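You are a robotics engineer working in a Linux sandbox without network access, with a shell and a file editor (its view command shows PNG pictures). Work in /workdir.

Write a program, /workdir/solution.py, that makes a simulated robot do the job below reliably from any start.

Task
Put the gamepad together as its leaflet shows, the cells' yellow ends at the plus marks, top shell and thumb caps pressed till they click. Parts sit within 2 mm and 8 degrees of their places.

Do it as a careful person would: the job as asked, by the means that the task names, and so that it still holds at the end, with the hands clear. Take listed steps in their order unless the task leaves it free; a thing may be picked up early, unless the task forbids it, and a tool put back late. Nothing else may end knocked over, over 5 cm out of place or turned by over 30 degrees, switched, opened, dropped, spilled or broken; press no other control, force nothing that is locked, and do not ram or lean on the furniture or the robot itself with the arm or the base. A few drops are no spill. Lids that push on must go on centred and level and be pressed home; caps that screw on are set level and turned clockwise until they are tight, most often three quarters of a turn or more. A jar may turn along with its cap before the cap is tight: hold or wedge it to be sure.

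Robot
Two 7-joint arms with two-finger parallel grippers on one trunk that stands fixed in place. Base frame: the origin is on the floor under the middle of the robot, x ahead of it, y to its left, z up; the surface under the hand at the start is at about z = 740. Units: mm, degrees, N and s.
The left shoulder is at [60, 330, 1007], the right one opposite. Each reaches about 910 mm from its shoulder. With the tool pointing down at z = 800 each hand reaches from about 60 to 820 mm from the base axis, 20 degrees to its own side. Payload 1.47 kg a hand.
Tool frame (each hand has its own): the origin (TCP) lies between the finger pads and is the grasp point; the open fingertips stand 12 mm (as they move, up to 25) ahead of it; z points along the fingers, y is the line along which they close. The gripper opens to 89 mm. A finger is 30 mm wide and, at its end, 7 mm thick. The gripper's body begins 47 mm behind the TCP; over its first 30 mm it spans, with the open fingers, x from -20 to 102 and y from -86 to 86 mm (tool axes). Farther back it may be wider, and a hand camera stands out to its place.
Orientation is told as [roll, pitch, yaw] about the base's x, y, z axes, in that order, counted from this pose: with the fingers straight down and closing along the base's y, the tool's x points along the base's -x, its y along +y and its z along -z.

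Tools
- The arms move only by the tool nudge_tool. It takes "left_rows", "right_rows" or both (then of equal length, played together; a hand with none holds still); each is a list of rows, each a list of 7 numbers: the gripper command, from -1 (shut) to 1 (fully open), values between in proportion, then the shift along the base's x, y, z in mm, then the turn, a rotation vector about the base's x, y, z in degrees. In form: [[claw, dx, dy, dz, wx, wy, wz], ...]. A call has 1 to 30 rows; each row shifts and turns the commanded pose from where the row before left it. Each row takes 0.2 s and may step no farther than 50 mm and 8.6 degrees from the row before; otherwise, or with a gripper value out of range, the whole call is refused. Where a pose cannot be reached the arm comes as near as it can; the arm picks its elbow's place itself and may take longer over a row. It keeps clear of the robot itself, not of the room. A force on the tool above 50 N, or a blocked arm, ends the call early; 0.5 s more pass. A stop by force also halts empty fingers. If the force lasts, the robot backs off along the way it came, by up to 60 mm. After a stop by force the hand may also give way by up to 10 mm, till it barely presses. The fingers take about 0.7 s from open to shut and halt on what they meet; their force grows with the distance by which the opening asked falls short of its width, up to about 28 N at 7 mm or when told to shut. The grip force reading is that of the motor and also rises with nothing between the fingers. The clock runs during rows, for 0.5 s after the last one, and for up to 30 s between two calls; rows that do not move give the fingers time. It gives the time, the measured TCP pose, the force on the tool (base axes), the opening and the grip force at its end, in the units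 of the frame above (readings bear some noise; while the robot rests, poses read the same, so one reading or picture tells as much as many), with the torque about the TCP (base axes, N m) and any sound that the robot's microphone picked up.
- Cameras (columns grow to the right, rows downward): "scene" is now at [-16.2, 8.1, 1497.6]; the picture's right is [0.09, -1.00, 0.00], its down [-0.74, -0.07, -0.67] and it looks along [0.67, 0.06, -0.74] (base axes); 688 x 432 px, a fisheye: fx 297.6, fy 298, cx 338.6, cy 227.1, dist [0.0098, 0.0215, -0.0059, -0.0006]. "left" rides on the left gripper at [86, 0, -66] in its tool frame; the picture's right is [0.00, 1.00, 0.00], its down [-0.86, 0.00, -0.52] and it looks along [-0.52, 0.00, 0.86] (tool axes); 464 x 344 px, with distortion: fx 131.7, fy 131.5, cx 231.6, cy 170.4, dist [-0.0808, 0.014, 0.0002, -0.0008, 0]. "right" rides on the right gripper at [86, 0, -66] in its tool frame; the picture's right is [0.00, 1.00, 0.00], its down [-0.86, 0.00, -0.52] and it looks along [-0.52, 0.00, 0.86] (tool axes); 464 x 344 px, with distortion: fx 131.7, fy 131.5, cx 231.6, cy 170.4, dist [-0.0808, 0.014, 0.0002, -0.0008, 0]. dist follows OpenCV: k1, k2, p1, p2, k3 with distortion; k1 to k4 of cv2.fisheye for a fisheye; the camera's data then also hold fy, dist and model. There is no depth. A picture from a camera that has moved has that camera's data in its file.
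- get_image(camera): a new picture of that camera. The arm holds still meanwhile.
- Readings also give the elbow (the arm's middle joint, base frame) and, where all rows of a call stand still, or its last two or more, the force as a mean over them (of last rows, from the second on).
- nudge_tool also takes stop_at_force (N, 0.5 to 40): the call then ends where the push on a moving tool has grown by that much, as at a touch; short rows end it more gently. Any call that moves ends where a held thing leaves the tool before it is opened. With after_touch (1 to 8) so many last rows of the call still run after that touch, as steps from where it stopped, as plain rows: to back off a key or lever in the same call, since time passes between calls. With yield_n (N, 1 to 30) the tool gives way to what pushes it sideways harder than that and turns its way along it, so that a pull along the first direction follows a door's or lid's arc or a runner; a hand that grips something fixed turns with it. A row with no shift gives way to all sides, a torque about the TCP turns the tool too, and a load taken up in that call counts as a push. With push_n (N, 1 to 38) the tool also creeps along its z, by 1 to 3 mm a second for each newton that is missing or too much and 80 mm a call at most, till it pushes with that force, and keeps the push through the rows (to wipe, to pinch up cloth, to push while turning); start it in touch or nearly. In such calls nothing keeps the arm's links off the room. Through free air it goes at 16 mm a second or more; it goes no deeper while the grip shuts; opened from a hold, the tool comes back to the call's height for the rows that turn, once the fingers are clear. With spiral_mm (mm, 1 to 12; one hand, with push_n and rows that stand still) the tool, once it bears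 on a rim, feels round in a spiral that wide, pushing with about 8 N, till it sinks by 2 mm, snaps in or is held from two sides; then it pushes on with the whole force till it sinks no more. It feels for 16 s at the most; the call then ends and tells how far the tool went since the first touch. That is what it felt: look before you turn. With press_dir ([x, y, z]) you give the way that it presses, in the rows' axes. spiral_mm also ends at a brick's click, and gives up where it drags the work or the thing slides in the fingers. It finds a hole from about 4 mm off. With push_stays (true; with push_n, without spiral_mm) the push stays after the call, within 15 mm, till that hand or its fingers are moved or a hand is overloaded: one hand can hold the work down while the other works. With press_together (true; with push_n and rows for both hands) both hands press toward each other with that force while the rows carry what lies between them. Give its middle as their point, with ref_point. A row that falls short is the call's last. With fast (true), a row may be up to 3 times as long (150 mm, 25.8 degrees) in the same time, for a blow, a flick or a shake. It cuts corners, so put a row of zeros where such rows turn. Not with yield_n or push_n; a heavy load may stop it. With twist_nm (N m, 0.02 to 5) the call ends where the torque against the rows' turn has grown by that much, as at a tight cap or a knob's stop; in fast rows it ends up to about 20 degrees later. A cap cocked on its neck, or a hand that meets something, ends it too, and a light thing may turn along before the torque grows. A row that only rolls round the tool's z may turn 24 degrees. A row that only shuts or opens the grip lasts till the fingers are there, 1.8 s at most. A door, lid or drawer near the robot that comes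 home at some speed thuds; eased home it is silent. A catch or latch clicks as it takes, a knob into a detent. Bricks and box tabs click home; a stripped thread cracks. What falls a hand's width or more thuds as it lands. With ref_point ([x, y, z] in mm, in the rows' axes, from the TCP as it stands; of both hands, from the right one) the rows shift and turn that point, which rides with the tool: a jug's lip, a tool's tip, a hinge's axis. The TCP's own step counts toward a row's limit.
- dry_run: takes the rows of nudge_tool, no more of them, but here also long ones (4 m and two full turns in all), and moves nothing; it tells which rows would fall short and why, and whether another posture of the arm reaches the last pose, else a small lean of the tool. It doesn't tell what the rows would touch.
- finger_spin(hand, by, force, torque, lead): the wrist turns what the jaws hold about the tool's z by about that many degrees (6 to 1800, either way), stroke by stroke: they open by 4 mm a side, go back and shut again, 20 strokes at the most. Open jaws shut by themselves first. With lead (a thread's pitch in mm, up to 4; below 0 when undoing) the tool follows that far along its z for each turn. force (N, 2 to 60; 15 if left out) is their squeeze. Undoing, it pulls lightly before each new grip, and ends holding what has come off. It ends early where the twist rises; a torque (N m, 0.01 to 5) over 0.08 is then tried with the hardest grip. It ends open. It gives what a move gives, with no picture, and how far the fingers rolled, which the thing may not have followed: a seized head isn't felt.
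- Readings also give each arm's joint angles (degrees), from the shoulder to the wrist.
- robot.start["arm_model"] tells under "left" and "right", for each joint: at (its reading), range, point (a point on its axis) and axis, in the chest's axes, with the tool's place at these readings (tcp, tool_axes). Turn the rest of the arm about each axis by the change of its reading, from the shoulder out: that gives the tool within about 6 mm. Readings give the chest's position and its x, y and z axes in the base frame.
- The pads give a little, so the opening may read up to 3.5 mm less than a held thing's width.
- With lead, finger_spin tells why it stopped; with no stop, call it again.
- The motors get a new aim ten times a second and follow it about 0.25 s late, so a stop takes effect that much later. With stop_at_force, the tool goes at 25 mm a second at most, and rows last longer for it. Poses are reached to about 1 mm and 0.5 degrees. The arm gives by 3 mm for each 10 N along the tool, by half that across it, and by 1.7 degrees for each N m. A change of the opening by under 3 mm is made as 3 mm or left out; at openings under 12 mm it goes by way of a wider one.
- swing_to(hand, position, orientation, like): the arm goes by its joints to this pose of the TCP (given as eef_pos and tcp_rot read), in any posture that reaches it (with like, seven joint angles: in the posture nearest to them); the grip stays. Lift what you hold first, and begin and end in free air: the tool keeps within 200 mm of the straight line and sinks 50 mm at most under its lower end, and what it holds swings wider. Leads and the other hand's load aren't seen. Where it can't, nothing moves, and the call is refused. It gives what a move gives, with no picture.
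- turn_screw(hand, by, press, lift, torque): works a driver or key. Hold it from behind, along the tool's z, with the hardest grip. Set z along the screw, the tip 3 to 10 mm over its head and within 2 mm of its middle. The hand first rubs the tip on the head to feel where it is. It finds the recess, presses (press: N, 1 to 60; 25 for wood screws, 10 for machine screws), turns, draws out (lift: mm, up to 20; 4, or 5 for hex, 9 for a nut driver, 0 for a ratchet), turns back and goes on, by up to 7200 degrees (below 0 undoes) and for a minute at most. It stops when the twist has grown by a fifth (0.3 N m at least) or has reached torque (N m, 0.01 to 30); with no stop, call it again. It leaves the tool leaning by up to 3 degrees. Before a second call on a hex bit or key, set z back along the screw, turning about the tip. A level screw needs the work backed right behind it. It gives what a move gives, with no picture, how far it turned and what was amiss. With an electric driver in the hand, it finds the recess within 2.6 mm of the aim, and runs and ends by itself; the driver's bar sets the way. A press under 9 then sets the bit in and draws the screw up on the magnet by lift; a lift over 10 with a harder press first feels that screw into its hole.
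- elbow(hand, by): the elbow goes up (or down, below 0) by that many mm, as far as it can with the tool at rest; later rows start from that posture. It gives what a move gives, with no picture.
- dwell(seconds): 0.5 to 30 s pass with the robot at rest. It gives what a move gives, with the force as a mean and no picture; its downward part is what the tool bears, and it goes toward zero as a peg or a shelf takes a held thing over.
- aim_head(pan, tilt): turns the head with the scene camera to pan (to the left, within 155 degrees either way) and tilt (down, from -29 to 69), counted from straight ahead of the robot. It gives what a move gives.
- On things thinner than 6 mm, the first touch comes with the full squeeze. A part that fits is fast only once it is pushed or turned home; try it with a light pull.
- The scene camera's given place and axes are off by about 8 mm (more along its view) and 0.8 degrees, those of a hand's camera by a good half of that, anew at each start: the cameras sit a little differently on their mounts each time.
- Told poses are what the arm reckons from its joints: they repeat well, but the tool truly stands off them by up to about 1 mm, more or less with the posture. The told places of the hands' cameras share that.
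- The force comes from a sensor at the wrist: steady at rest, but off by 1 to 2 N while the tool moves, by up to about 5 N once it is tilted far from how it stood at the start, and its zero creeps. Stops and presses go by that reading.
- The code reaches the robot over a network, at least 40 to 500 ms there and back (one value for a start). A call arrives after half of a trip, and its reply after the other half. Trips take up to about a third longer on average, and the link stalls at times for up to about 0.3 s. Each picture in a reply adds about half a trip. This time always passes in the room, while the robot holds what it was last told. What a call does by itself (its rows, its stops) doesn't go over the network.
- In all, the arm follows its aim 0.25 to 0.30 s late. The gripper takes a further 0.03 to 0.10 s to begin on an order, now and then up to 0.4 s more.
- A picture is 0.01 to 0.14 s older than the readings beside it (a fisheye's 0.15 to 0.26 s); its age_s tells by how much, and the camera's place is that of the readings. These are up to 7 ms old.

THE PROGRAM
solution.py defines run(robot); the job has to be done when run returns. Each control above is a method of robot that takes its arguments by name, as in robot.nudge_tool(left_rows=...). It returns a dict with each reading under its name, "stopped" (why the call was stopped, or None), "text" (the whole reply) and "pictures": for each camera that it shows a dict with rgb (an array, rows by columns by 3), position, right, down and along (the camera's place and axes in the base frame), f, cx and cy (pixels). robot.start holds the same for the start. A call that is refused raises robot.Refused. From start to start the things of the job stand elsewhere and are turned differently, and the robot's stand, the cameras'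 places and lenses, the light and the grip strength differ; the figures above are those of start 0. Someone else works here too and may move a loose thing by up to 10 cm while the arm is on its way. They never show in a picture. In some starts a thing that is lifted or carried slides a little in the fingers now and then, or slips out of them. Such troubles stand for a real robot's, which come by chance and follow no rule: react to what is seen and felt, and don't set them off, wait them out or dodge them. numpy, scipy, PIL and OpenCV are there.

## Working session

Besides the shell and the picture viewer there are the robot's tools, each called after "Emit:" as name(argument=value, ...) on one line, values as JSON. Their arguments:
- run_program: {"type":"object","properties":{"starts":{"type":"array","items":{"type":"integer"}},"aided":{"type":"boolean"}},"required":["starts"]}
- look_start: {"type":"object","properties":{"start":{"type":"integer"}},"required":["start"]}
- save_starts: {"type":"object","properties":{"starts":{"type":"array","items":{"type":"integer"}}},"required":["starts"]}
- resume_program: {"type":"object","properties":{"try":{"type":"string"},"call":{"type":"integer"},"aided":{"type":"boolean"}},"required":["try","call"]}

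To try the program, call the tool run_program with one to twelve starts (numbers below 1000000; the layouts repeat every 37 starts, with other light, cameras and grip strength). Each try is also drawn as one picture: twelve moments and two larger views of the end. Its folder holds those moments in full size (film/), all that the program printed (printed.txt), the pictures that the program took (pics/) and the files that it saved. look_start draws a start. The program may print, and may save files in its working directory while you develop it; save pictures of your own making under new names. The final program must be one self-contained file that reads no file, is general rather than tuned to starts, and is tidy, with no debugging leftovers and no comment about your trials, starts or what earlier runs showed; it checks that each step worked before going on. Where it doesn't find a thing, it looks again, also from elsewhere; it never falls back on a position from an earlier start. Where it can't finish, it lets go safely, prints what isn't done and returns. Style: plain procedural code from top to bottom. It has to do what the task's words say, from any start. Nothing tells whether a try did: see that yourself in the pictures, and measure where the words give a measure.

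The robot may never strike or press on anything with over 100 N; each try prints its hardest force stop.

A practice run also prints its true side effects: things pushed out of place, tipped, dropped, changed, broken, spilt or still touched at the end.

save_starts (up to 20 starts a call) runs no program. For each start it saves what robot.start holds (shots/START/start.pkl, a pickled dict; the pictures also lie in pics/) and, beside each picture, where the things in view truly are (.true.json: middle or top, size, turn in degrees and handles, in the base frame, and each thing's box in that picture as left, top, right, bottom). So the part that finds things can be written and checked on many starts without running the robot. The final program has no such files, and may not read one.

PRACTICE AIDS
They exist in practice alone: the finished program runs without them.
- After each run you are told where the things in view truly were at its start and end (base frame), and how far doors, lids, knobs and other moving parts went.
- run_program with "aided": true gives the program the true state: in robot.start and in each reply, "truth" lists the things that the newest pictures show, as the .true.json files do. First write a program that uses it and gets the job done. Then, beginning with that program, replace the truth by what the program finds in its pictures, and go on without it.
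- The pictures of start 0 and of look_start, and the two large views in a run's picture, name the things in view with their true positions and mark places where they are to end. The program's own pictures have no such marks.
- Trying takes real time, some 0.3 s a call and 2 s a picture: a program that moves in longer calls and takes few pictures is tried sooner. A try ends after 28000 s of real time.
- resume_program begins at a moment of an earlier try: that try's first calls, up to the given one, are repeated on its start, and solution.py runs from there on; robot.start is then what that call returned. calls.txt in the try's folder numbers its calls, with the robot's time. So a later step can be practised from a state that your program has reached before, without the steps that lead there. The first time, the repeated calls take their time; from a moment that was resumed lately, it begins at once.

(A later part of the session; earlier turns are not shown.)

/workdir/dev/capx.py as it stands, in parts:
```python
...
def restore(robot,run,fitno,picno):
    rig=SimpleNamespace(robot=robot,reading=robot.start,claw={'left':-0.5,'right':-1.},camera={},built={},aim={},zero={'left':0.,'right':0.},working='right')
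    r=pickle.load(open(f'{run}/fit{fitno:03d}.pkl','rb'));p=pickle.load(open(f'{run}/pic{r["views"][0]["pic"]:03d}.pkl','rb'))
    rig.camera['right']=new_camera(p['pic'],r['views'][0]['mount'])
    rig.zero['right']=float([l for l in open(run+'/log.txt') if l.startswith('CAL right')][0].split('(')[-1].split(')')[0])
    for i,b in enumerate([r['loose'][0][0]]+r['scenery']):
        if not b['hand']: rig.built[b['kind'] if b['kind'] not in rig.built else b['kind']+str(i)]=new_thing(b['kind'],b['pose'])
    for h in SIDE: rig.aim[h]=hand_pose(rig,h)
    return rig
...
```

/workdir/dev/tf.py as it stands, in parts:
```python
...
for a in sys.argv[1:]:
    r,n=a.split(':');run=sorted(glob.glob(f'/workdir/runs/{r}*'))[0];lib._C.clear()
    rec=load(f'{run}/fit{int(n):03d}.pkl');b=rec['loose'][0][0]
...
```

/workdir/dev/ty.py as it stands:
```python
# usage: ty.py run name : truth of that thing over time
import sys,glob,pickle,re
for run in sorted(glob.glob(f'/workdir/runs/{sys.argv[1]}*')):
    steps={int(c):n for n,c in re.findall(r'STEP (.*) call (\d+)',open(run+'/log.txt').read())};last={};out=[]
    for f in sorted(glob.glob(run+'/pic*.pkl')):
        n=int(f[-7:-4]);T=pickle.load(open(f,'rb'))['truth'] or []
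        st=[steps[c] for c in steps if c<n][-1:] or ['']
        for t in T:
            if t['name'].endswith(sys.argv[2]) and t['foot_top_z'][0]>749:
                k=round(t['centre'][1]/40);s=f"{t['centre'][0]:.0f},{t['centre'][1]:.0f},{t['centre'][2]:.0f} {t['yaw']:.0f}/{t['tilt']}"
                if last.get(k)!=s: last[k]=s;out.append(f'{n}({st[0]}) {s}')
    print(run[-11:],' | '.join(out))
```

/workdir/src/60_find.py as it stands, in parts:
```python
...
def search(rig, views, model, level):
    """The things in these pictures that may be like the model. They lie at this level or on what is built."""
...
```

Emit:
run_program(starts=[23,28,29,31,32,33], aided=true)

```text
start 23: the program ran to its end; ended at 687 s after 358 calls; force stops 0; side effects: none; picture: runs/035_start23/film.png
truly, at the start (base frame, mm): rumble motor middle [615.0, 254.0, 754.0], turned -80.0 degrees; battery cell middle [553.0, 216.0, 749.0], turned -80.0 degrees; rumble motor middle [624.0, 202.0, 754.0], turned -80.0 degrees; battery cell middle [513.0, 209.0, 749.0], turned -80.0 degrees; speaker middle [586.0, 222.0, 749.0], turned -80.0 degrees; gamepad board middle [724.0, 254.0, 755.0], turned -79.0 degrees; plug-in stick module middle [665.0, -129.0, 756.0], turned -88.0 degrees; plug-in stick module middle [667.0, -182.0, 756.0], turned -88.0 degrees; direction pad middle [543.0, -133.0, 754.0], turned -88.0 degrees; button pad middle [545.0, -186.0, 755.0], turned -88.0 degrees; menu key strip middle [604.0, -158.0, 754.0], turned -88.0 degrees; top shell middle [710.0, 51.0, 751.0], turned 88.0 degrees; red thumb cap middle [729.0, -127.0, 751.0], turned -88.0 degrees; red thumb cap middle [731.0, -179.0, 751.0], turned -88.0 degrees;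 green plug middle [491.0, -275.0, 746.0], turned -180.0 degrees; lower shell middle [530.0, 30.0, 758.0], turned -90.0 degrees
truly, at the end (base frame, mm): gamepad board middle [547.0, 30.0, 766.0], turned -90.0 degrees; plug-in stick module middle [536.0, 50.0, 776.0], turned -90.0 degrees; plug-in stick module middle [536.0, 12.0, 776.0], turned -90.0 degrees; direction pad middle [555.0, 80.0, 775.0], turned 0.0 degrees; button pad middle [555.0, -19.0, 775.0], turned -90.0 degrees; menu key strip middle [563.0, 31.0, 774.0], turned -91.0 degrees; top shell middle [531.0, 30.0, 771.0], turned -91.0 degrees; green plug middle [491.0, -275.0, 746.0], turned -180.0 degrees; yellow plug middle [534.0, -275.0, 746.0], turned -180.0 degrees; red plug middle [577.0, -275.0, 746.0], turned -180.0 degrees; inner parts tray middle [564.0, 218.0, 744.0], turned -80.0 degrees; blue plug middle [620.0, -275.0, 746.0], turned -180.0 degrees; keys tray middle [638.0, -156.0, 744.0], turned -88.0 degrees; stick jig middle [738.0, -382.0, 785.0], turned -90.0 degrees; board rest middle [723.0, 255.0, 746.0], turned -79.0 degrees; lower shell middle [531.0, 30.0, 758.0], turned -90.0 degrees
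The gamepad is together.

start 28: the program ran to its end; ended at 822 s after 410 calls; force stops 0; side effects: none; picture: runs/035_start28/film.png
truly, at the start (base frame, mm): rumble motor middle [657.0, 160.0, 754.0], turned -92.0 degrees; battery cell middle [588.0, 136.0, 749.0], turned -92.0 degrees; rumble motor middle [655.0, 108.0, 754.0], turned -92.0 degrees; battery cell middle [548.0, 137.0, 749.0], turned -92.0 degrees; speaker middle [622.0, 135.0, 749.0], turned -92.0 degrees; gamepad board middle [758.0, 109.0, 755.0], turned -94.0 degrees; plug-in stick module middle [678.0, -219.0, 756.0], turned -88.0 degrees; plug-in stick module middle [681.0, -273.0, 756.0], turned -88.0 degrees; direction pad middle [557.0, -224.0, 754.0], turned -88.0 degrees; button pad middle [559.0, -278.0, 755.0], turned -88.0 degrees; menu key strip middle [618.0, -249.0, 754.0], turned -88.0 degrees; top shell middle [729.0, -67.0, 751.0], turned -106.0 degrees; red thumb cap middle [742.0, -217.0, 751.0], turned -88.0 degrees; red thumb cap middle [745.0, -269.0, 751.0], turned -88.0 degrees; inner parts tray middle [600.0, 135.0, 744.0], turned -92.0 degrees; lower shell middle [580.0, -70.0, 758.0], turned -90.0 degrees
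truly, at the end (base frame, mm): rumble motor middle [555.0, -12.0, 761.0], turned -91.0 degrees; rumble motor middle [555.0, -127.0, 761.0], turned -88.0 degrees; gamepad board middle [597.0, -69.0, 766.0], turned -90.0 degrees; top shell middle [581.0, -69.0, 771.0], turned -90.0 degrees; green plug middle [541.0, -375.0, 746.0], turned -180.0 degrees; yellow plug middle [584.0, -375.0, 746.0], turned -180.0 degrees; red plug middle [627.0, -375.0, 746.0], turned -180.0 degrees; blue plug middle [670.0, -375.0, 746.0], turned -180.0 degrees; keys tray middle [652.0, -247.0, 744.0], turned -88.0 degrees; inner parts tray middle [600.0, 135.0, 744.0], turned -92.0 degrees; lower shell middle [581.0, -69.0, 758.0], turned -90.0 degrees; stick jig middle [788.0, -482.0, 785.0], turned -90.0 degrees; board rest middle [757.0, 110.0, 746.0], turned -94.0 degrees
The gamepad is together.

start 29: the program ran to its end; ended at 742 s after 382 calls; force stops 0; side effects: none; picture: runs/035_start29/film.png
truly, at the start (base frame, mm): rumble motor middle [587.0, 155.0, 754.0], turned -100.0 degrees; battery cell middle [516.0, 140.0, 749.0], turned -100.0 degrees; rumble motor middle [578.0, 103.0, 754.0], turned -100.0 degrees; battery cell middle [476.0, 147.0, 749.0], turned -100.0 degrees; speaker middle [549.0, 135.0, 749.0], turned -100.0 degrees; gamepad board middle [716.0, 144.0, 755.0], turned -91.0 degrees; plug-in stick module middle [641.0, -238.0, 756.0], turned -87.0 degrees; plug-in stick module middle [644.0, -292.0, 756.0], turned -87.0 degrees; direction pad middle [519.0, -245.0, 754.0], turned -87.0 degrees; button pad middle [522.0, -299.0, 755.0], turned -87.0 degrees; menu key strip middle [581.0, -268.0, 754.0], turned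 -87.0 degrees; top shell middle [687.0, -60.0, 751.0], turned 0.0 degrees; green plug middle [491.0, -375.0, 746.0], turned -180.0 degrees; yellow plug middle [534.0, -375.0, 746.0], turned -180.0 degrees; inner parts tray middle [528.0, 138.0, 744.0], turned -100.0 degrees; lower shell middle [530.0, -70.0, 758.0], turned -90.0 degrees
truly, at the end (base frame, mm): rumble motor middle [505.0, -12.0, 761.0], turned -91.0 degrees; rumble motor middle [505.0, -127.0, 761.0], turned -91.0 degrees; gamepad board middle [547.0, -69.0, 766.0], turned -90.0 degrees; top shell middle [531.0, -69.0, 771.0], turned -90.0 degrees; green plug middle [491.0, -375.0, 746.0], turned -180.0 degrees; yellow plug middle [534.0, -375.0, 746.0], turned -180.0 degrees; red plug middle [577.0, -375.0, 746.0], turned -180.0 degrees; blue plug middle [620.0, -375.0, 746.0], turned -180.0 degrees; keys tray middle [615.0, -267.0, 744.0], turned -87.0 degrees; inner parts tray middle [527.0, 138.0, 744.0], turned -100.0 degrees; lower shell middle [531.0, -69.0, 758.0], turned -90.0 degrees; stick jig middle [738.0, -482.0, 785.0], turned -90.0 degrees; board rest middle [715.0, 145.0, 746.0], turned -91.0 degrees
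The gamepad is together.

start 31: the program ran to its end; ended at 916 s after 471 calls; force stops 0; side effects: none; picture: runs/035_start31/film.png
truly, at the start (base frame, mm): rumble motor middle [655.0, 228.0, 754.0], turned -97.0 degrees; battery cell middle [584.0, 210.0, 749.0], turned -97.0 degrees; rumble motor middle [648.0, 176.0, 754.0], turned -97.0 degrees; battery cell middle [544.0, 215.0, 749.0], turned -97.0 degrees; speaker middle [618.0, 206.0, 749.0], turned -97.0 degrees; gamepad board middle [753.0, 237.0, 755.0], turned -79.0 degrees; plug-in stick module middle [673.0, -136.0, 756.0], turned -99.0 degrees; plug-in stick module middle [664.0, -189.0, 756.0], turned -99.0 degrees; direction pad middle [552.0, -118.0, 754.0], turned -99.0 degrees; button pad middle [544.0, -171.0, 755.0], turned -99.0 degrees; menu key strip middle [607.0, -153.0, 754.0], turned -99.0 degrees; top shell middle [720.0, 25.0, 751.0], turned -115.0 degrees; red thumb cap middle [736.0, -146.0, 751.0], turned -99.0 degrees; red thumb cap middle [728.0, -198.0, 751.0], turned -99.0 degrees; green plug middle [541.0, -275.0, 746.0], turned -180.0 degrees; inner parts tray middle [596.0, 209.0, 744.0], turned -97.0 degrees
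truly, at the end (base frame, mm): gamepad board middle [597.0, 30.0, 766.0], turned -90.0 degrees; plug-in stick module middle [586.0, 50.0, 776.0], turned -90.0 degrees; plug-in stick module middle [586.0, 12.0, 776.0], turned -90.0 degrees; direction pad middle [605.0, 79.0, 775.0], turned 0.0 degrees; button pad middle [605.0, -19.0, 775.0], turned -90.0 degrees; menu key strip middle [613.0, 30.0, 774.0], turned -90.0 degrees; top shell middle [581.0, 30.0, 771.0], turned -90.0 degrees; green plug middle [541.0, -275.0, 746.0], turned -180.0 degrees; yellow plug middle [584.0, -275.0, 746.0], turned -180.0 degrees; red plug middle [627.0, -275.0, 746.0], turned -180.0 degrees; inner parts tray middle [596.0, 209.0, 744.0], turned -97.0 degrees; blue plug middle [670.0, -275.0, 746.0], turned -180.0 degrees; keys tray middle [641.0, -158.0, 744.0], turned -99.0 degrees; board rest middle [752.0, 237.0, 746.0], turned -79.0 degrees; lower shell middle [581.0, 30.0, 758.0], turned -90.0 degrees; stick jig middle [788.0, -382.0, 785.0], turned -90.0 degrees
The gamepad is together.

start 32: the program ran to its end; ended at 858 s after 467 calls; force stops 0; side effects: none; picture: runs/035_start32/film.png
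truly, at the start (base frame, mm): rumble motor middle [608.0, 121.0, 754.0], turned -97.0 degrees; battery cell middle [538.0, 103.0, 749.0], turned -97.0 degrees; rumble motor middle [603.0, 69.0, 754.0], turned -97.0 degrees; battery cell middle [498.0, 107.0, 749.0], turned -97.0 degrees; speaker middle [572.0, 99.0, 749.0], turned -97.0 degrees; gamepad board middle [703.0, 170.0, 755.0], turned -101.0 degrees; plug-in stick module middle [625.0, -232.0, 756.0], turned -83.0 degrees; plug-in stick module middle [632.0, -285.0, 756.0], turned -83.0 degrees; direction pad middle [504.0, -247.0, 754.0], turned -83.0 degrees; button pad middle [511.0, -301.0, 755.0], turned -83.0 degrees; menu key strip middle [567.0, -266.0, 754.0], turned -83.0 degrees; top shell middle [706.0, -82.0, 751.0], turned -90.0 degrees; red thumb cap middle [689.0, -225.0, 751.0], turned -83.0 degrees; red thumb cap middle [695.0, -276.0, 751.0], turned -83.0 degrees; green plug middle [491.0, -375.0, 746.0], turned -180.0 degrees; yellow plug middle [534.0, -375.0, 746.0], turned -180.0 degrees
truly, at the end (base frame, mm): rumble motor middle [504.0, -126.0, 761.0], turned -89.0 degrees; rumble motor middle [504.0, -12.0, 761.0], turned -88.0 degrees; gamepad board middle [547.0, -69.0, 766.0], turned -90.0 degrees; direction pad middle [555.0, -20.0, 775.0], turned 0.0 degrees; top shell middle [531.0, -69.0, 771.0], turned -90.0 degrees; green plug middle [491.0, -375.0, 746.0], turned -180.0 degrees; yellow plug middle [534.0, -375.0, 746.0], turned -180.0 degrees; red plug middle [577.0, -375.0, 746.0], turned -180.0 degrees; keys tray middle [601.0, -262.0, 744.0], turned -83.0 degrees; blue plug middle [620.0, -375.0, 746.0], turned -180.0 degrees; inner parts tray middle [550.0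, 101.0, 744.0], turned -97.0 degrees; lower shell middle [531.0, -69.0, 758.0], turned -90.0 degrees; board rest middle [703.0, 170.0, 746.0], turned -101.0 degrees; stick jig middle [738.0, -482.0, 785.0], turned -90.0 degrees
The gamepad is together.

start 33: the program ran to its end; ended at 799 s after 415 calls; force stops 0; side effects: none; picture: runs/035_start33/film.png
truly, at the start (base frame, mm): rumble motor middle [633.0, 221.0, 754.0], turned -78.0 degrees; battery cell middle [571.0, 181.0, 749.0], turned -78.0 degrees; rumble motor middle [643.0, 170.0, 754.0], turned -78.0 degrees; battery cell middle [532.0, 173.0, 749.0], turned -78.0 degrees; speaker middle [605.0, 188.0, 749.0], turned -78.0 degrees; gamepad board middle [753.0, 168.0, 755.0], turned -60.0 degrees; plug-in stick module middle [720.0, -194.0, 756.0], turned -92.0 degrees; plug-in stick module middle [719.0, -248.0, 756.0], turned -92.0 degrees; direction pad middle [598.0, -190.0, 754.0], turned -92.0 degrees; button pad middle [597.0, -244.0, 755.0], turned -92.0 degrees; menu key strip middle [658.0, -219.0, 754.0], turned -92.0 degrees; top shell middle [739.0, -43.0, 751.0], turned 173.0 degrees; red thumb cap middle [783.0, -249.0, 751.0], turned -92.0 degrees; inner parts tray middle [583.0, 183.0, 744.0], turned -78.0 degrees; lower shell middle [580.0, -20.0, 758.0], turned -90.0 degrees; green plug middle [541.0, -325.0, 746.0], turned -180.0 degrees
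truly, at the end (base frame, mm): rumble motor middle [555.0, -77.0, 761.0], turned -89.0 degrees; rumble motor middle [554.0, 38.0, 761.0], turned -95.0 degrees; gamepad board middle [596.0, -20.0, 766.0], turned -90.0 degrees; top shell middle [581.0, -19.0, 771.0], turned -90.0 degrees; green plug middle [541.0, -325.0, 746.0], turned -180.0 degrees; yellow plug middle [584.0, -325.0, 746.0], turned -180.0 degrees; red plug middle [627.0, -325.0, 746.0], turned -180.0 degrees; inner parts tray middle [583.0, 183.0, 744.0], turned -78.0 degrees; blue plug middle [670.0, -325.0, 746.0], turned -180.0 degrees; keys tray middle [692.0, -220.0, 744.0], turned -92.0 degrees; lower shell middle [581.0, -19.0, 758.0], turned -90.0 degrees; stick jig middle [788.0, -432.0, 785.0], turned -90.0 degrees; board rest middle [752.0, 168.0, 746.0], turned -60.0 degrees
The gamepad is together.
```

```bash
cd /workdir && python3 dev/sm.py 035 | grep -v -E "^ (left|right) (motor|cell|stick) c[0-9]+: (s[0-9.]+ )*t[-0-9.]+ (NOTE yaw [-0-9.]+ )?p[-0-9.]+$"; python3 dev/sd.py 035; python3 dev/ty.py 035 motor | awk -F'|' '{print substr($1,1,11), $(NF-2), $(NF-1), $NF}'
```

```text
== 035_start23 The gamepad is together. [('629.6', '967')]
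 button pad c248: s2.14 s1.63 t-0.8 p-0.3
 top shell c271: t2.6 p2.0 SNAP p0.6
 left cap c294: t6.2 t0.7 p1.2 SNAP p-0.3
 right cap c323: s2.12 t6.9 t6.6 t7.1 t1.4 p1.0 SNAP p-0.2
 plain 7.0/0.2 -0.7/-0.0 3.7/0.5 0.1/-0.0 -0.4/-0.3 -0.8/0.6
== 035_start28 The gamepad is together. [('767.8', '1243')]
 left motor c70: t2.6 NOTE yaw 4.3 NOTE yaw -1.3 p-0.7
 top shell c275: t9.5 t3.5 p1.7 SNAP p0.4
 left cap c299: t6.9 t6.9 t6.6 t6.6 t6.7 t6.7 t6.5 t6.6 t6.8 t6.8 t6.5 t6.9 t6.7 t6.8 t6.5 t6.5 t6.5 t6.6 t6.4 t6.6 t6.4 t6.5 t6.4 t6.6 t6.5 t6.5 t1.0 p0.6 SNAP p-0.2
 right cap c379: s2.06 t6.6 t0.8 p0.7 SNAP p-0.5
 plain 6.3/0.0 -0.4/-0.6 3.1/0.4 -0.7/-0.1 -0.6/0.1 -0.6/0.6 -1.0/-0.1
== 035_start29 The gamepad is together. [('644.0', '987')]
 right cell c131: s1.7 t7.6 t7.7 t7.6 t0.1 p-0.2
 top shell c275: t1.8 p2.2 SNAP p0.8
 left cap c297: t-0.0 p1.1 SNAP p0.2
 right cap c323: s2.01 t6.8 t6.8 t6.6 t6.7 t6.8 t6.7 t6.7 t6.6 t6.8 t6.8 t6.6 t6.9 t7.0 t6.7 t6.6 t1.1 p1.2 SNAP p-0.0
 plain 5.8/0.2 -0.4/-0.2 3.2/0.4 -0.1/0.1 0.1/0.1 1.3/0.9 -0.6/0.0
== 035_start31 The gamepad is together. [('775.1', '1319')]
 top shell c267: t4.5 t4.8 t4.1 t4.5 t4.0 t4.7 t4.2 t4.3 t4.4 t8.8 t3.2 p2.4 p2.1 p1.8 p2.1 p2.1 NOTE fetch [597.4 29.3 781.8 | 0.0 0.0 -88.6] 59 59 NOTE rejected s1.67 s1.67 t2.4 p1.5 SNAP p0.3
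 left cap c357: t6.0 t0.5 p0.7 SNAP p-0.3
 right cap c386: s2.07 t6.4 t6.3 t6.4 t6.5 t6.4 t6.4 t6.6 t6.4 t6.5 t6.3 t6.4 t6.6 t6.6 t6.6 t6.3 t6.4 t6.5 t6.4 t6.3 t6.5 t6.6 t6.7 t6.4 t6.5 t6.4 t6.6 t6.5 t0.7 p0.7 SNAP p-0.2
 plain 6.1/-0.0 -0.1/-0.6 3.6/0.5 -0.1/-0.0 -0.3/0.0 -1.0/0.7 -0.2/-0.2
== 035_start32 The gamepad is together. [('811.3', '1340')]
 left motor c70: t2.7 NOTE yaw 6.3 NOTE yaw -0.8 p-0.8
 board c158: t3.6 t3.3 t3.3 t3.4 t3.6 t3.4 t3.7 t3.7 t5.9 t7.9 t6.2 t8.2 t7.9 t6.2 t7.9 t8.0 t8.0 t3.4 NOSEAT s1.67 s1.67 t2.5 t2.8 t2.2 p0.3
 top shell c341: t0.3 p2.3 p1.9 p1.9 p2.0 p2.1 NOTE fetch [547.3 -70.1 781.8 | 0.0 0.0 -89.7] 59 59 NOTE rejected s1.53 s1.54 t3.9 t1.1 p1.6 SNAP p0.5
 left cap c410: t0.8 p0.7 SNAP p-0.5
 right cap c436: s2.02 t6.6 t1.1 p0.6 SNAP p-0.7
 plain 7.1/0.0 -0.3/-0.5 -0.5/-0.0 -0.4/0.5 -0.8/-0.4
== 035_start33 The gamepad is together. [('736.1', '1287')]
 speaker c51: t8.7 t6.1 p0.1
 right motor c91: s2.09 t5.8 t4.2 NOTE yaw -5.9 NOTE yaw 2.2 p-1.0
 top shell c279: t4.5 t4.5 t5.4 t3.7 p4.1 p3.5 p3.7 p3.6 p1.2 NOTE fetch [596.3 -19.0 781.8 | 0.0 0.0 92.6] 59 59 NOTE rejected s1.46 s1.46 t-0.3 p1.7 SNAP p0.7
 left cap c352: t7.1 t1.5 p0.9 SNAP p-0.5
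 right cap c380: s2.06 t6.8 t6.9 t6.6 t1.5 p0.8 SNAP p-1.1
 plain -0.5/-0.4 4.2/0.4 -0.7/-0.4 -0.7/-0.2 0.5/0.5 -0.8/-0.5
== 035_start23
== 035_start28
== 035_start29
== 035_start31
 top shell c267: t4.5 t4.8 t4.1 t4.5 t4.0 t4.7 t4.2 t4.3 t4.4 t8.8 t3.2 p2.4 p2.1 p1.8 p2.1 p2.1 fetch [597.4 29.3 781.8 | 0.0 0.0 -88.6] 59 59 rejected {335 430 31 751 -90/0} <f69 ok q0 430 31 751 -90/1 1.7 1.7> t2.4 p1.5 p0.3
== 035_start32
 board c158: t3.6 t3.3 t3.3 t3.4 t3.6 t3.4 t3.7 t3.7 t5.9 t7.9 t6.2 t8.2 t7.9 t6.2 t7.9 t8.0 t8.0 t3.4 NOSEAT {213 380 -70 743 -90/0} <f38 ok q0 381 -69 743 -90/2 1.7 1.7> t2.5 t2.8 t2.2 p0.3
 top shell c341: t0.3 p2.3 p1.9 p1.9 p2.0 p2.1 fetch [547.3 -70.1 781.8 | 0.0 0.0 -89.7] 59 59 rejected {386 380 -69 751 -90/0} <f75 ok q0 381 -69 751 -90/1 1.6 1.6> t3.9 t1.1 p1.6 p0.5
== 035_start33
 top shell c279: t4.5 t4.5 t5.4 t3.7 p4.1 p3.5 p3.7 p3.6 p1.2 fetch [596.3 -19.0 781.8 | 0.0 0.0 92.6] 59 59 rejected {330 431 -19 751 -90/0} <f67 ok q0 431 -19 751 -90/0 1.5 1.5> t-0.3 p1.7 p0.7
035_start23  296(left cap) 504,87,761 -90/0   296(left cap) 504,-28,761 -92/0   325(right cap) 504,-27,761 -92/0
035_start28  115(right motor) 554,-127,761 -89/0   134(left cell) 555,-12,761 -91/0   301(left cap) 555,-127,761 -88/0
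035_start29  194(left stick) 504,-12,761 -91/0   299(left cap) 505,-12,761 -91/0   299(left cap) 505,-127,761 -91/0
035_start31  351(top shell) 554,-28,761 -87/0   351(top shell) 554,86,761 -84/0   359(left cap) 554,87,761 -84/0
035_start32  404(top shell) 503,-12,761 -88/0   412(left cap) 504,-126,761 -89/0   412(left cap) 504,-12,761 -88/0
035_start33  198(left stick) 555,-77,761 -89/0   320(top shell) 555,38,761 -94/0   330(top shell) 554,38,761 -95/0
```

```bash
cd /workdir && cat > dev/hp.py <<'E'
# usage: hp.py run step : hop offsets
import sys,glob,re
for a in sys.argv[1:]:
    r,step=a.split(':');run=sorted(glob.glob(f'/workdir/runs/{r}*'))[0]
    blk=[b for b in open(run+'/log.txt').read().split('STEP ')[1:] if b.startswith(step)][0];o=[]
    for l in blk.split('\n'):
        if 'TOUCH' in l: m=re.search(r'\[ ?(\S+) +(\S+) *\] (\S+)',l);o.append('(%.1f %.1f)%s'%(float(m[1]),float(m[2]),m[3] if 'cap' not in step else ''))
        elif re.match(r' +fit',l) and ('held' in l or 'shell [' in l or 'stick module [' in l): o.append('\n   '+re.sub(r' d\[.*','',l.strip()))
        elif 'PROBE' in l: o.append('p'+l.split()[1])
    print(a,' '.join(o))
E
python3 dev/hp.py "035_start28:left cap" "035_start29:right cap" "035_start31:right cap"; head -c 1500 dev/capx.py; grep -l spiral dev/*.py
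```

```text
035_start28:left cap 
   fit066 [0.82 0.82] top shell [580.5 -69.6 760.4 | 0.3 -0.2 -89.4] 
   fit067 [0.66 0.6 ] stick module [584.7 -50.6 764.5 | 0.0 0.0 -89.4] 
   fit069 [0.83] top shell [580.9 -69.9 760.2 | 0.1 -0.0 -89.1] 
   fit070 [0.42] thumb cap held [0.5 0.3 -32.7 | -0.1 -3.5 0.3] 
   fit071 [0.41] thumb cap held [0.1 0.3 -32.5 | 0.3 -0.6 0.3] (0.8 0.5) (-0.1 -0.5) (-0.5 0.6) (0.2 -0.2) (-0.5 -0.8) (0.2 1.4) (-0.1 0.2) (-0.6 0.3) (0.9 -0.6) (-0.8 0.0) (0.2 0.3) (0.1 -0.6) (0.9 -0.4) (-0.2 1.0) (-0.5 -0.2) (-0.3 -1.2) 
   fit072 [0.82] top shell [581.2 -70.1 760.2 | 0.2 -0.0 -89.0] 
   fit073 [0.44] thumb cap held [0.5 0.4 -33.0 | -0.5 -4.1 0.3] 
   fit074 [0.42] thumb cap held [0.1 0.4 -32.7 | 0.4 -1.0 0.3] (0.4 -1.3) (-0.9 -0.2) (0.8 -0.6) (0.9 0.3) (-0.4 -1.5) (-1.6 -0.5) (1.6 -0.2) (-1.3 -1.1) (0.2 -0.6) (-1.0 0.0) (1.2 1.0) p0.6 p-0.2
035_start29:right cap 
   fit072 [0.76 0.83] top shell [530.3 -68.1 760.5 | -0.0 -0.2 -90.2] 
   fit073 [0.48 0.62] stick module [535.4 -87.0 764.5 | 0.0 0.0 -90.2] 
   fit075 [0.78] top shell [530.6 -67.6 760.4 | 0.2 -0.2 -90.0] 
   fit076 [0.44] thumb cap held [0.3 0.3 -30.9 | -0.3 -3.6 -0.0] 
   fit077 [0.43] thumb cap held [0.5 0.1 -31.3 | -0.1 -0.8 -0.0] (0.5 0.1) (-0.4 -0.1) (0.4 -0.5) (-0.6 0.8) (0.3 0.4) (-0.6 -0.7) (0.2 0.3) (0.3 -0.9) (-1.2 0.1) (0.3 1.1) (0.6 -0.7) (-0.1 0.4) (1.0 0.2) (-0.1 -0.8) (-0.7 0.6) (0.6 0.5) p1.2 p-0.0
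035_start31:right cap 
   fit082 [0.79 0.82] top shell [581.0 29.9 760.8 | 0.1 -0.2 -89.9] 
   fit083 [0.54 0.47] stick module [586.1 10.6 764.5 | 0.0 0.0 -89.9] 
   fit085 [0.76] top shell [581.0 30.5 760.4 | 0.4 -0.1 -89.6] 
   fit086 [0.44] thumb cap held [0.7 0.2 -29.8 | -0.3 -3.7 -0.0] 
   fit087 [0.42] thumb cap held [1.1 0.1 -30.4 | 0.0 -1.2 0.0] (0.6 -0.3) (-0.5 0.7) (0.1 -0.2) (0.2 -0.0) (-0.5 -0.2) (0.1 1.0) (0.4 0.8) (0.1 -1.0) (0.5 0.6) (-0.1 -0.7) (-1.2 0.5) (-0.6 -0.4) (-0.1 0.7) (0.8 -0.1) (-0.0 0.9) (-0.9 -0.1) 
   fit088 [0.77] top shell [581.2 30.7 760.3 | 0.3 -0.2 -89.6] 
   fit089 [0.35] thumb cap held [1.4 0.0 -30.4 | -0.8 -4.7 0.0] 
   fit090 [0.32] thumb cap held [1.1 0.2 -30.3 | 0.0 -1.2 0.0] (1.2 0.7) (1.3 -0.5) (0.7 -0.7) (0.6 0.8) (0.4 1.8) (-0.9 1.8) (1.5 -0.3) (0.6 -1.9) (-1.1 -0.7) (-1.3 1.3) (-0.5 -1.4) (0.5 0.1) p0.7 p-0.2
from types import SimpleNamespace
import glob
def tpose(t): return frame((*t['centre'][:2],t['foot_top_z'][0]),t['yaw'])
def restore(robot,run,fitno,picno):
    rig=SimpleNamespace(robot=robot,reading=robot.start,claw={'left':-0.5,'right':-1.},camera={},built={},aim={},zero={'left':0.,'right':0.},working='right')
    r=pickle.load(open(f'{run}/fit{fitno:03d}.pkl','rb'));p=pickle.load(open(f'{run}/pic{r["views"][0]["pic"]:03d}.pkl','rb'))
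    rig.camera['right']=new_camera(p['pic'],r['views'][0]['mount'])
    rig.zero['right']=float([l for l in open(run+'/log.txt') if l.startswith('CAL right')][0].split('(')[-1].split(')')[0])
    for i,b in enumerate([r['loose'][0][0]]+r['scenery']):
        if not b['hand']: rig.built[b['kind'] if b['kind'] not in rig.built else b['kind']+str(i)]=new_thing(b['kind'],b['pose'])
    for h in SIDE: rig.aim[h]=hand_pose(rig,h)
    return rig
def run(robot):
    s,n=(21,64) if robot.start['right_eef_pos'][1]>0 else (7,67)
    run=f'/workdir/runs/011_start{s}';rig=restore(robot,run,n,0);hand='right'
    caps={21:[(772,-147),(769,-199)],7:[(773,-248),(768,-299)]}[s]
    name,kd,host,pl=STEPS[-1];c=caps[1]
    for k in range(3):
        part=new_thing(kd,frame((*c,744),-93));hst=rig.built[host];place=frame(pl)
        pick(rig,hand,part,hst['pose']@place)
        if opening(rig,hand)>10: break
        grip(rig,hand,28);move(rig,hand,rise(rig,hand,850));v=look(rig,hand);c=min([t['centre'][:2] for t in v['truth'] if 'cap' in t['name']],key=lambda p:p[dev/capx.py
```

```bash
cd /workdir; ls; wc -l src/*.py; cat src/25_parts.py
```

```text
__pycache__
build.py
dev
pics
runs
shots
solution.py
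src
start0
  137 src/10_geom.py
  143 src/20_models.py
   89 src/25_parts.py
  219 src/30_vision.py
  127 src/35_search.py
  172 src/40_motion.py
   93 src/50_sight.py
  150 src/60_find.py
  455 src/70_job.py
 1585 total


# ---------------------------------------------------------------- the parts and their places

TABLE, TRAY, PLATE = 740.0, 744.0, 748.0


def kind(faces, level=TRAY, period=360, width=0.0, hold=(0, 0, 0), jaws=(0, 180), pitch=0.0, back=0.0,
         slides=(0,), give=2.0, spares=(), falls=(), lowest=0.0, entry=4.0, beyond=0.4, play=0.8, proud=2.4,
         snap=0.0, least=0.42, glossy=False):
    """What a kind of part looks like and how it is handled.

    level: the height at which it lies. period: the turn after which it looks the same (0: round).
    width, hold, jaws: the opening on it, the fingertips' middle and the hand's yaws, in its own frame.
    pitch, back: the hand leans forward so far and stands so far back, to keep clear of what is beside it.
    slides, give: how far the grip may lie along it, and higher up on it, where the reach or the room is short.
    spares: other points by which it can be fetched. falls: how it may lie after a fall, as (spin, tilt).
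    lowest: how low the fingertips may go beside its seat. entry: how deep it goes into its seat.
    beyond: how far past its seat it is aimed, as its shadow makes the seat look nearer to the camera.
    play: its room there. proud: how high it may stand before it is pressed. snap: the force that it clicks at.
    least: the lowest score at which it is recognised. glossy: glare takes its colours, so only edges count.
    """
    shape = mesh(faces)
    height, radius = shape["points"][:, 2].max(), np.hypot(*shape["points"][:, :2].T).max()
    return dict(faces=faces, mesh=shape, height=height, radius=radius, large=radius > 40, quarters=0,
                pivot=frame((0, 0, height / 2)), level=level, period=period, width=width, hold=hold, jaws=jaws,
                pitch=pitch, back=back, slides=slides, give=give, spares=spares, falls=falls, lowest=lowest,
                entry=entry, beyond=beyond, play=play, proud=proud, snap=snap, least=least, glossy=glossy)


ANY_SIDE = [(spin, 93) for spin in (0, 90, 180, 270)]
KINDS = {
    "fixture": kind(fixture_faces(), PLATE),
    "lower shell": kind(lower_shell_faces(), PLATE, least=0.32),
    "speaker": kind(speaker_faces(), period=0, width=18, hold=(0, 2, 1.2), jaws=(90, 270),
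                    falls=[(0, 90), (0, 180)], lowest=9.4),
    "motor": kind(motor_faces(), width=20, hold=(0, 0, 6.5), falls=[*ANY_SIDE, (90, 141)], lowest=12.6, entry=6,
                  beyond=0, least=0.38),
    "cell": kind(cell_faces(), width=10.4, hold=(0, 0, 1.7), pitch=15, back=7, entry=8),
    "board": kind(board_faces(), 752, width=49.5, hold=(0, 0, -3.5), slides=(0, -10, 10, -19, 19), give=3,
                  spares=[(-35, 0), (35, 0)], lowest=12.6, entry=5.6, least=0.46, glossy=True),
    "stick module": kind(stick_faces(), width=18, hold=(0, 0.6, 5.5), falls=ANY_SIDE, beyond=1, least=0.36),
    "direction pad": kind(direction_pad_faces(), period=90, width=22.5, hold=(0, 0, 7), falls=[(0, 96), (0, 180)],
                          beyond=1.2),
    "menu strip": kind(menu_strip_faces(), period=180, width=6, hold=(0, 0, 7), falls=[(90, 96)], beyond=1,
                       least=0.36),
    "button pad": kind(button_pad_faces(), width=20, hold=(0, 0, 8), jaws=(45, 135, 225, 315),
                       falls=[*ANY_SIDE, (0, 180)], beyond=0.8, least=0.36),
    "top shell": kind(top_shell_faces(), TABLE, width=59, hold=(0, 15, 7), slides=(0, -10, 10), give=10,
                      spares=[(-58, -28), (58, -28)], entry=26, proud=3.8, snap=22),
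    "thumb cap": kind(thumb_cap_faces(), period=0, width=18, hold=(0, 0, 7), falls=[(0, 90), (0, 180)],
                      entry=7.5, play=0.45, proud=4, snap=18),
}
FINGER = mesh(finger_faces())

# The leaflet's steps: name, kind, what it goes on, and where on that.
STEPS = (
    ("speaker", "speaker", "lower shell", (0, 1.7, FLOOR)),
    ("left motor", "motor", "lower shell", (-57.5, -26.45, FLOOR)),
    ("right motor", "motor", "lower shell", (57.5, -26.45, FLOOR)),
    ("left cell", "cell", "lower shell", (-27.4, 24.6, FLOOR)),
    ("right cell", "cell", "lower shell", (26.6, 24.6, FLOOR)),
    ("board", "board", "lower shell", (0, 15.6, POSTS)),
    ("left stick", "stick module", "board", (-19, -11.6, BOARD_TOP)),
    ("right stick", "stick module", "board", (19, -11.6, BOARD_TOP)),
    ("direction pad", "direction pad", "board", (-49, 7.8, BOARD_TOP)),
    ("menu strip", "menu strip", "board", (0, 15.4, BOARD_TOP)),
    ("button pad", "button pad", "board", (49, 7.9, BOARD_TOP)),
    ("top shell", "top shell", "lower shell", (0, 0, RIM)),
    ("left cap", "thumb cap", "left stick", (-1.0, 0, 16.8)),
    ("right cap", "thumb cap", "right stick", (-1.0, 0, 16.8)),
)


def new_thing(name, pose=None):
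    return dict(KINDS[name], kind=name, pose=pose, hand=None)


def tumbled(name):
    """Models of the part as it may lie after a fall, tilted about y by one or two quarter turns."""
    usual, ways = new_thing(name), []
    for spin, tilt in usual["falls"]:
        turn = frame(yaw=spin, turn=(0, tilt, 0))
        points = carry(turn, usual["mesh"]["points"])
        low, high = points.min(0), points.max(0)
        faces = moved(usual["faces"], frame(-np.r_[(low + high)[:2] / 2, low[2]]) @ turn)
        way = kind(faces, period=usual["period"] if tilt == 180 else 360, least=usual["least"])
        ways.append({**usual, **way, "quarters": tilt // 90})
    return ways
```

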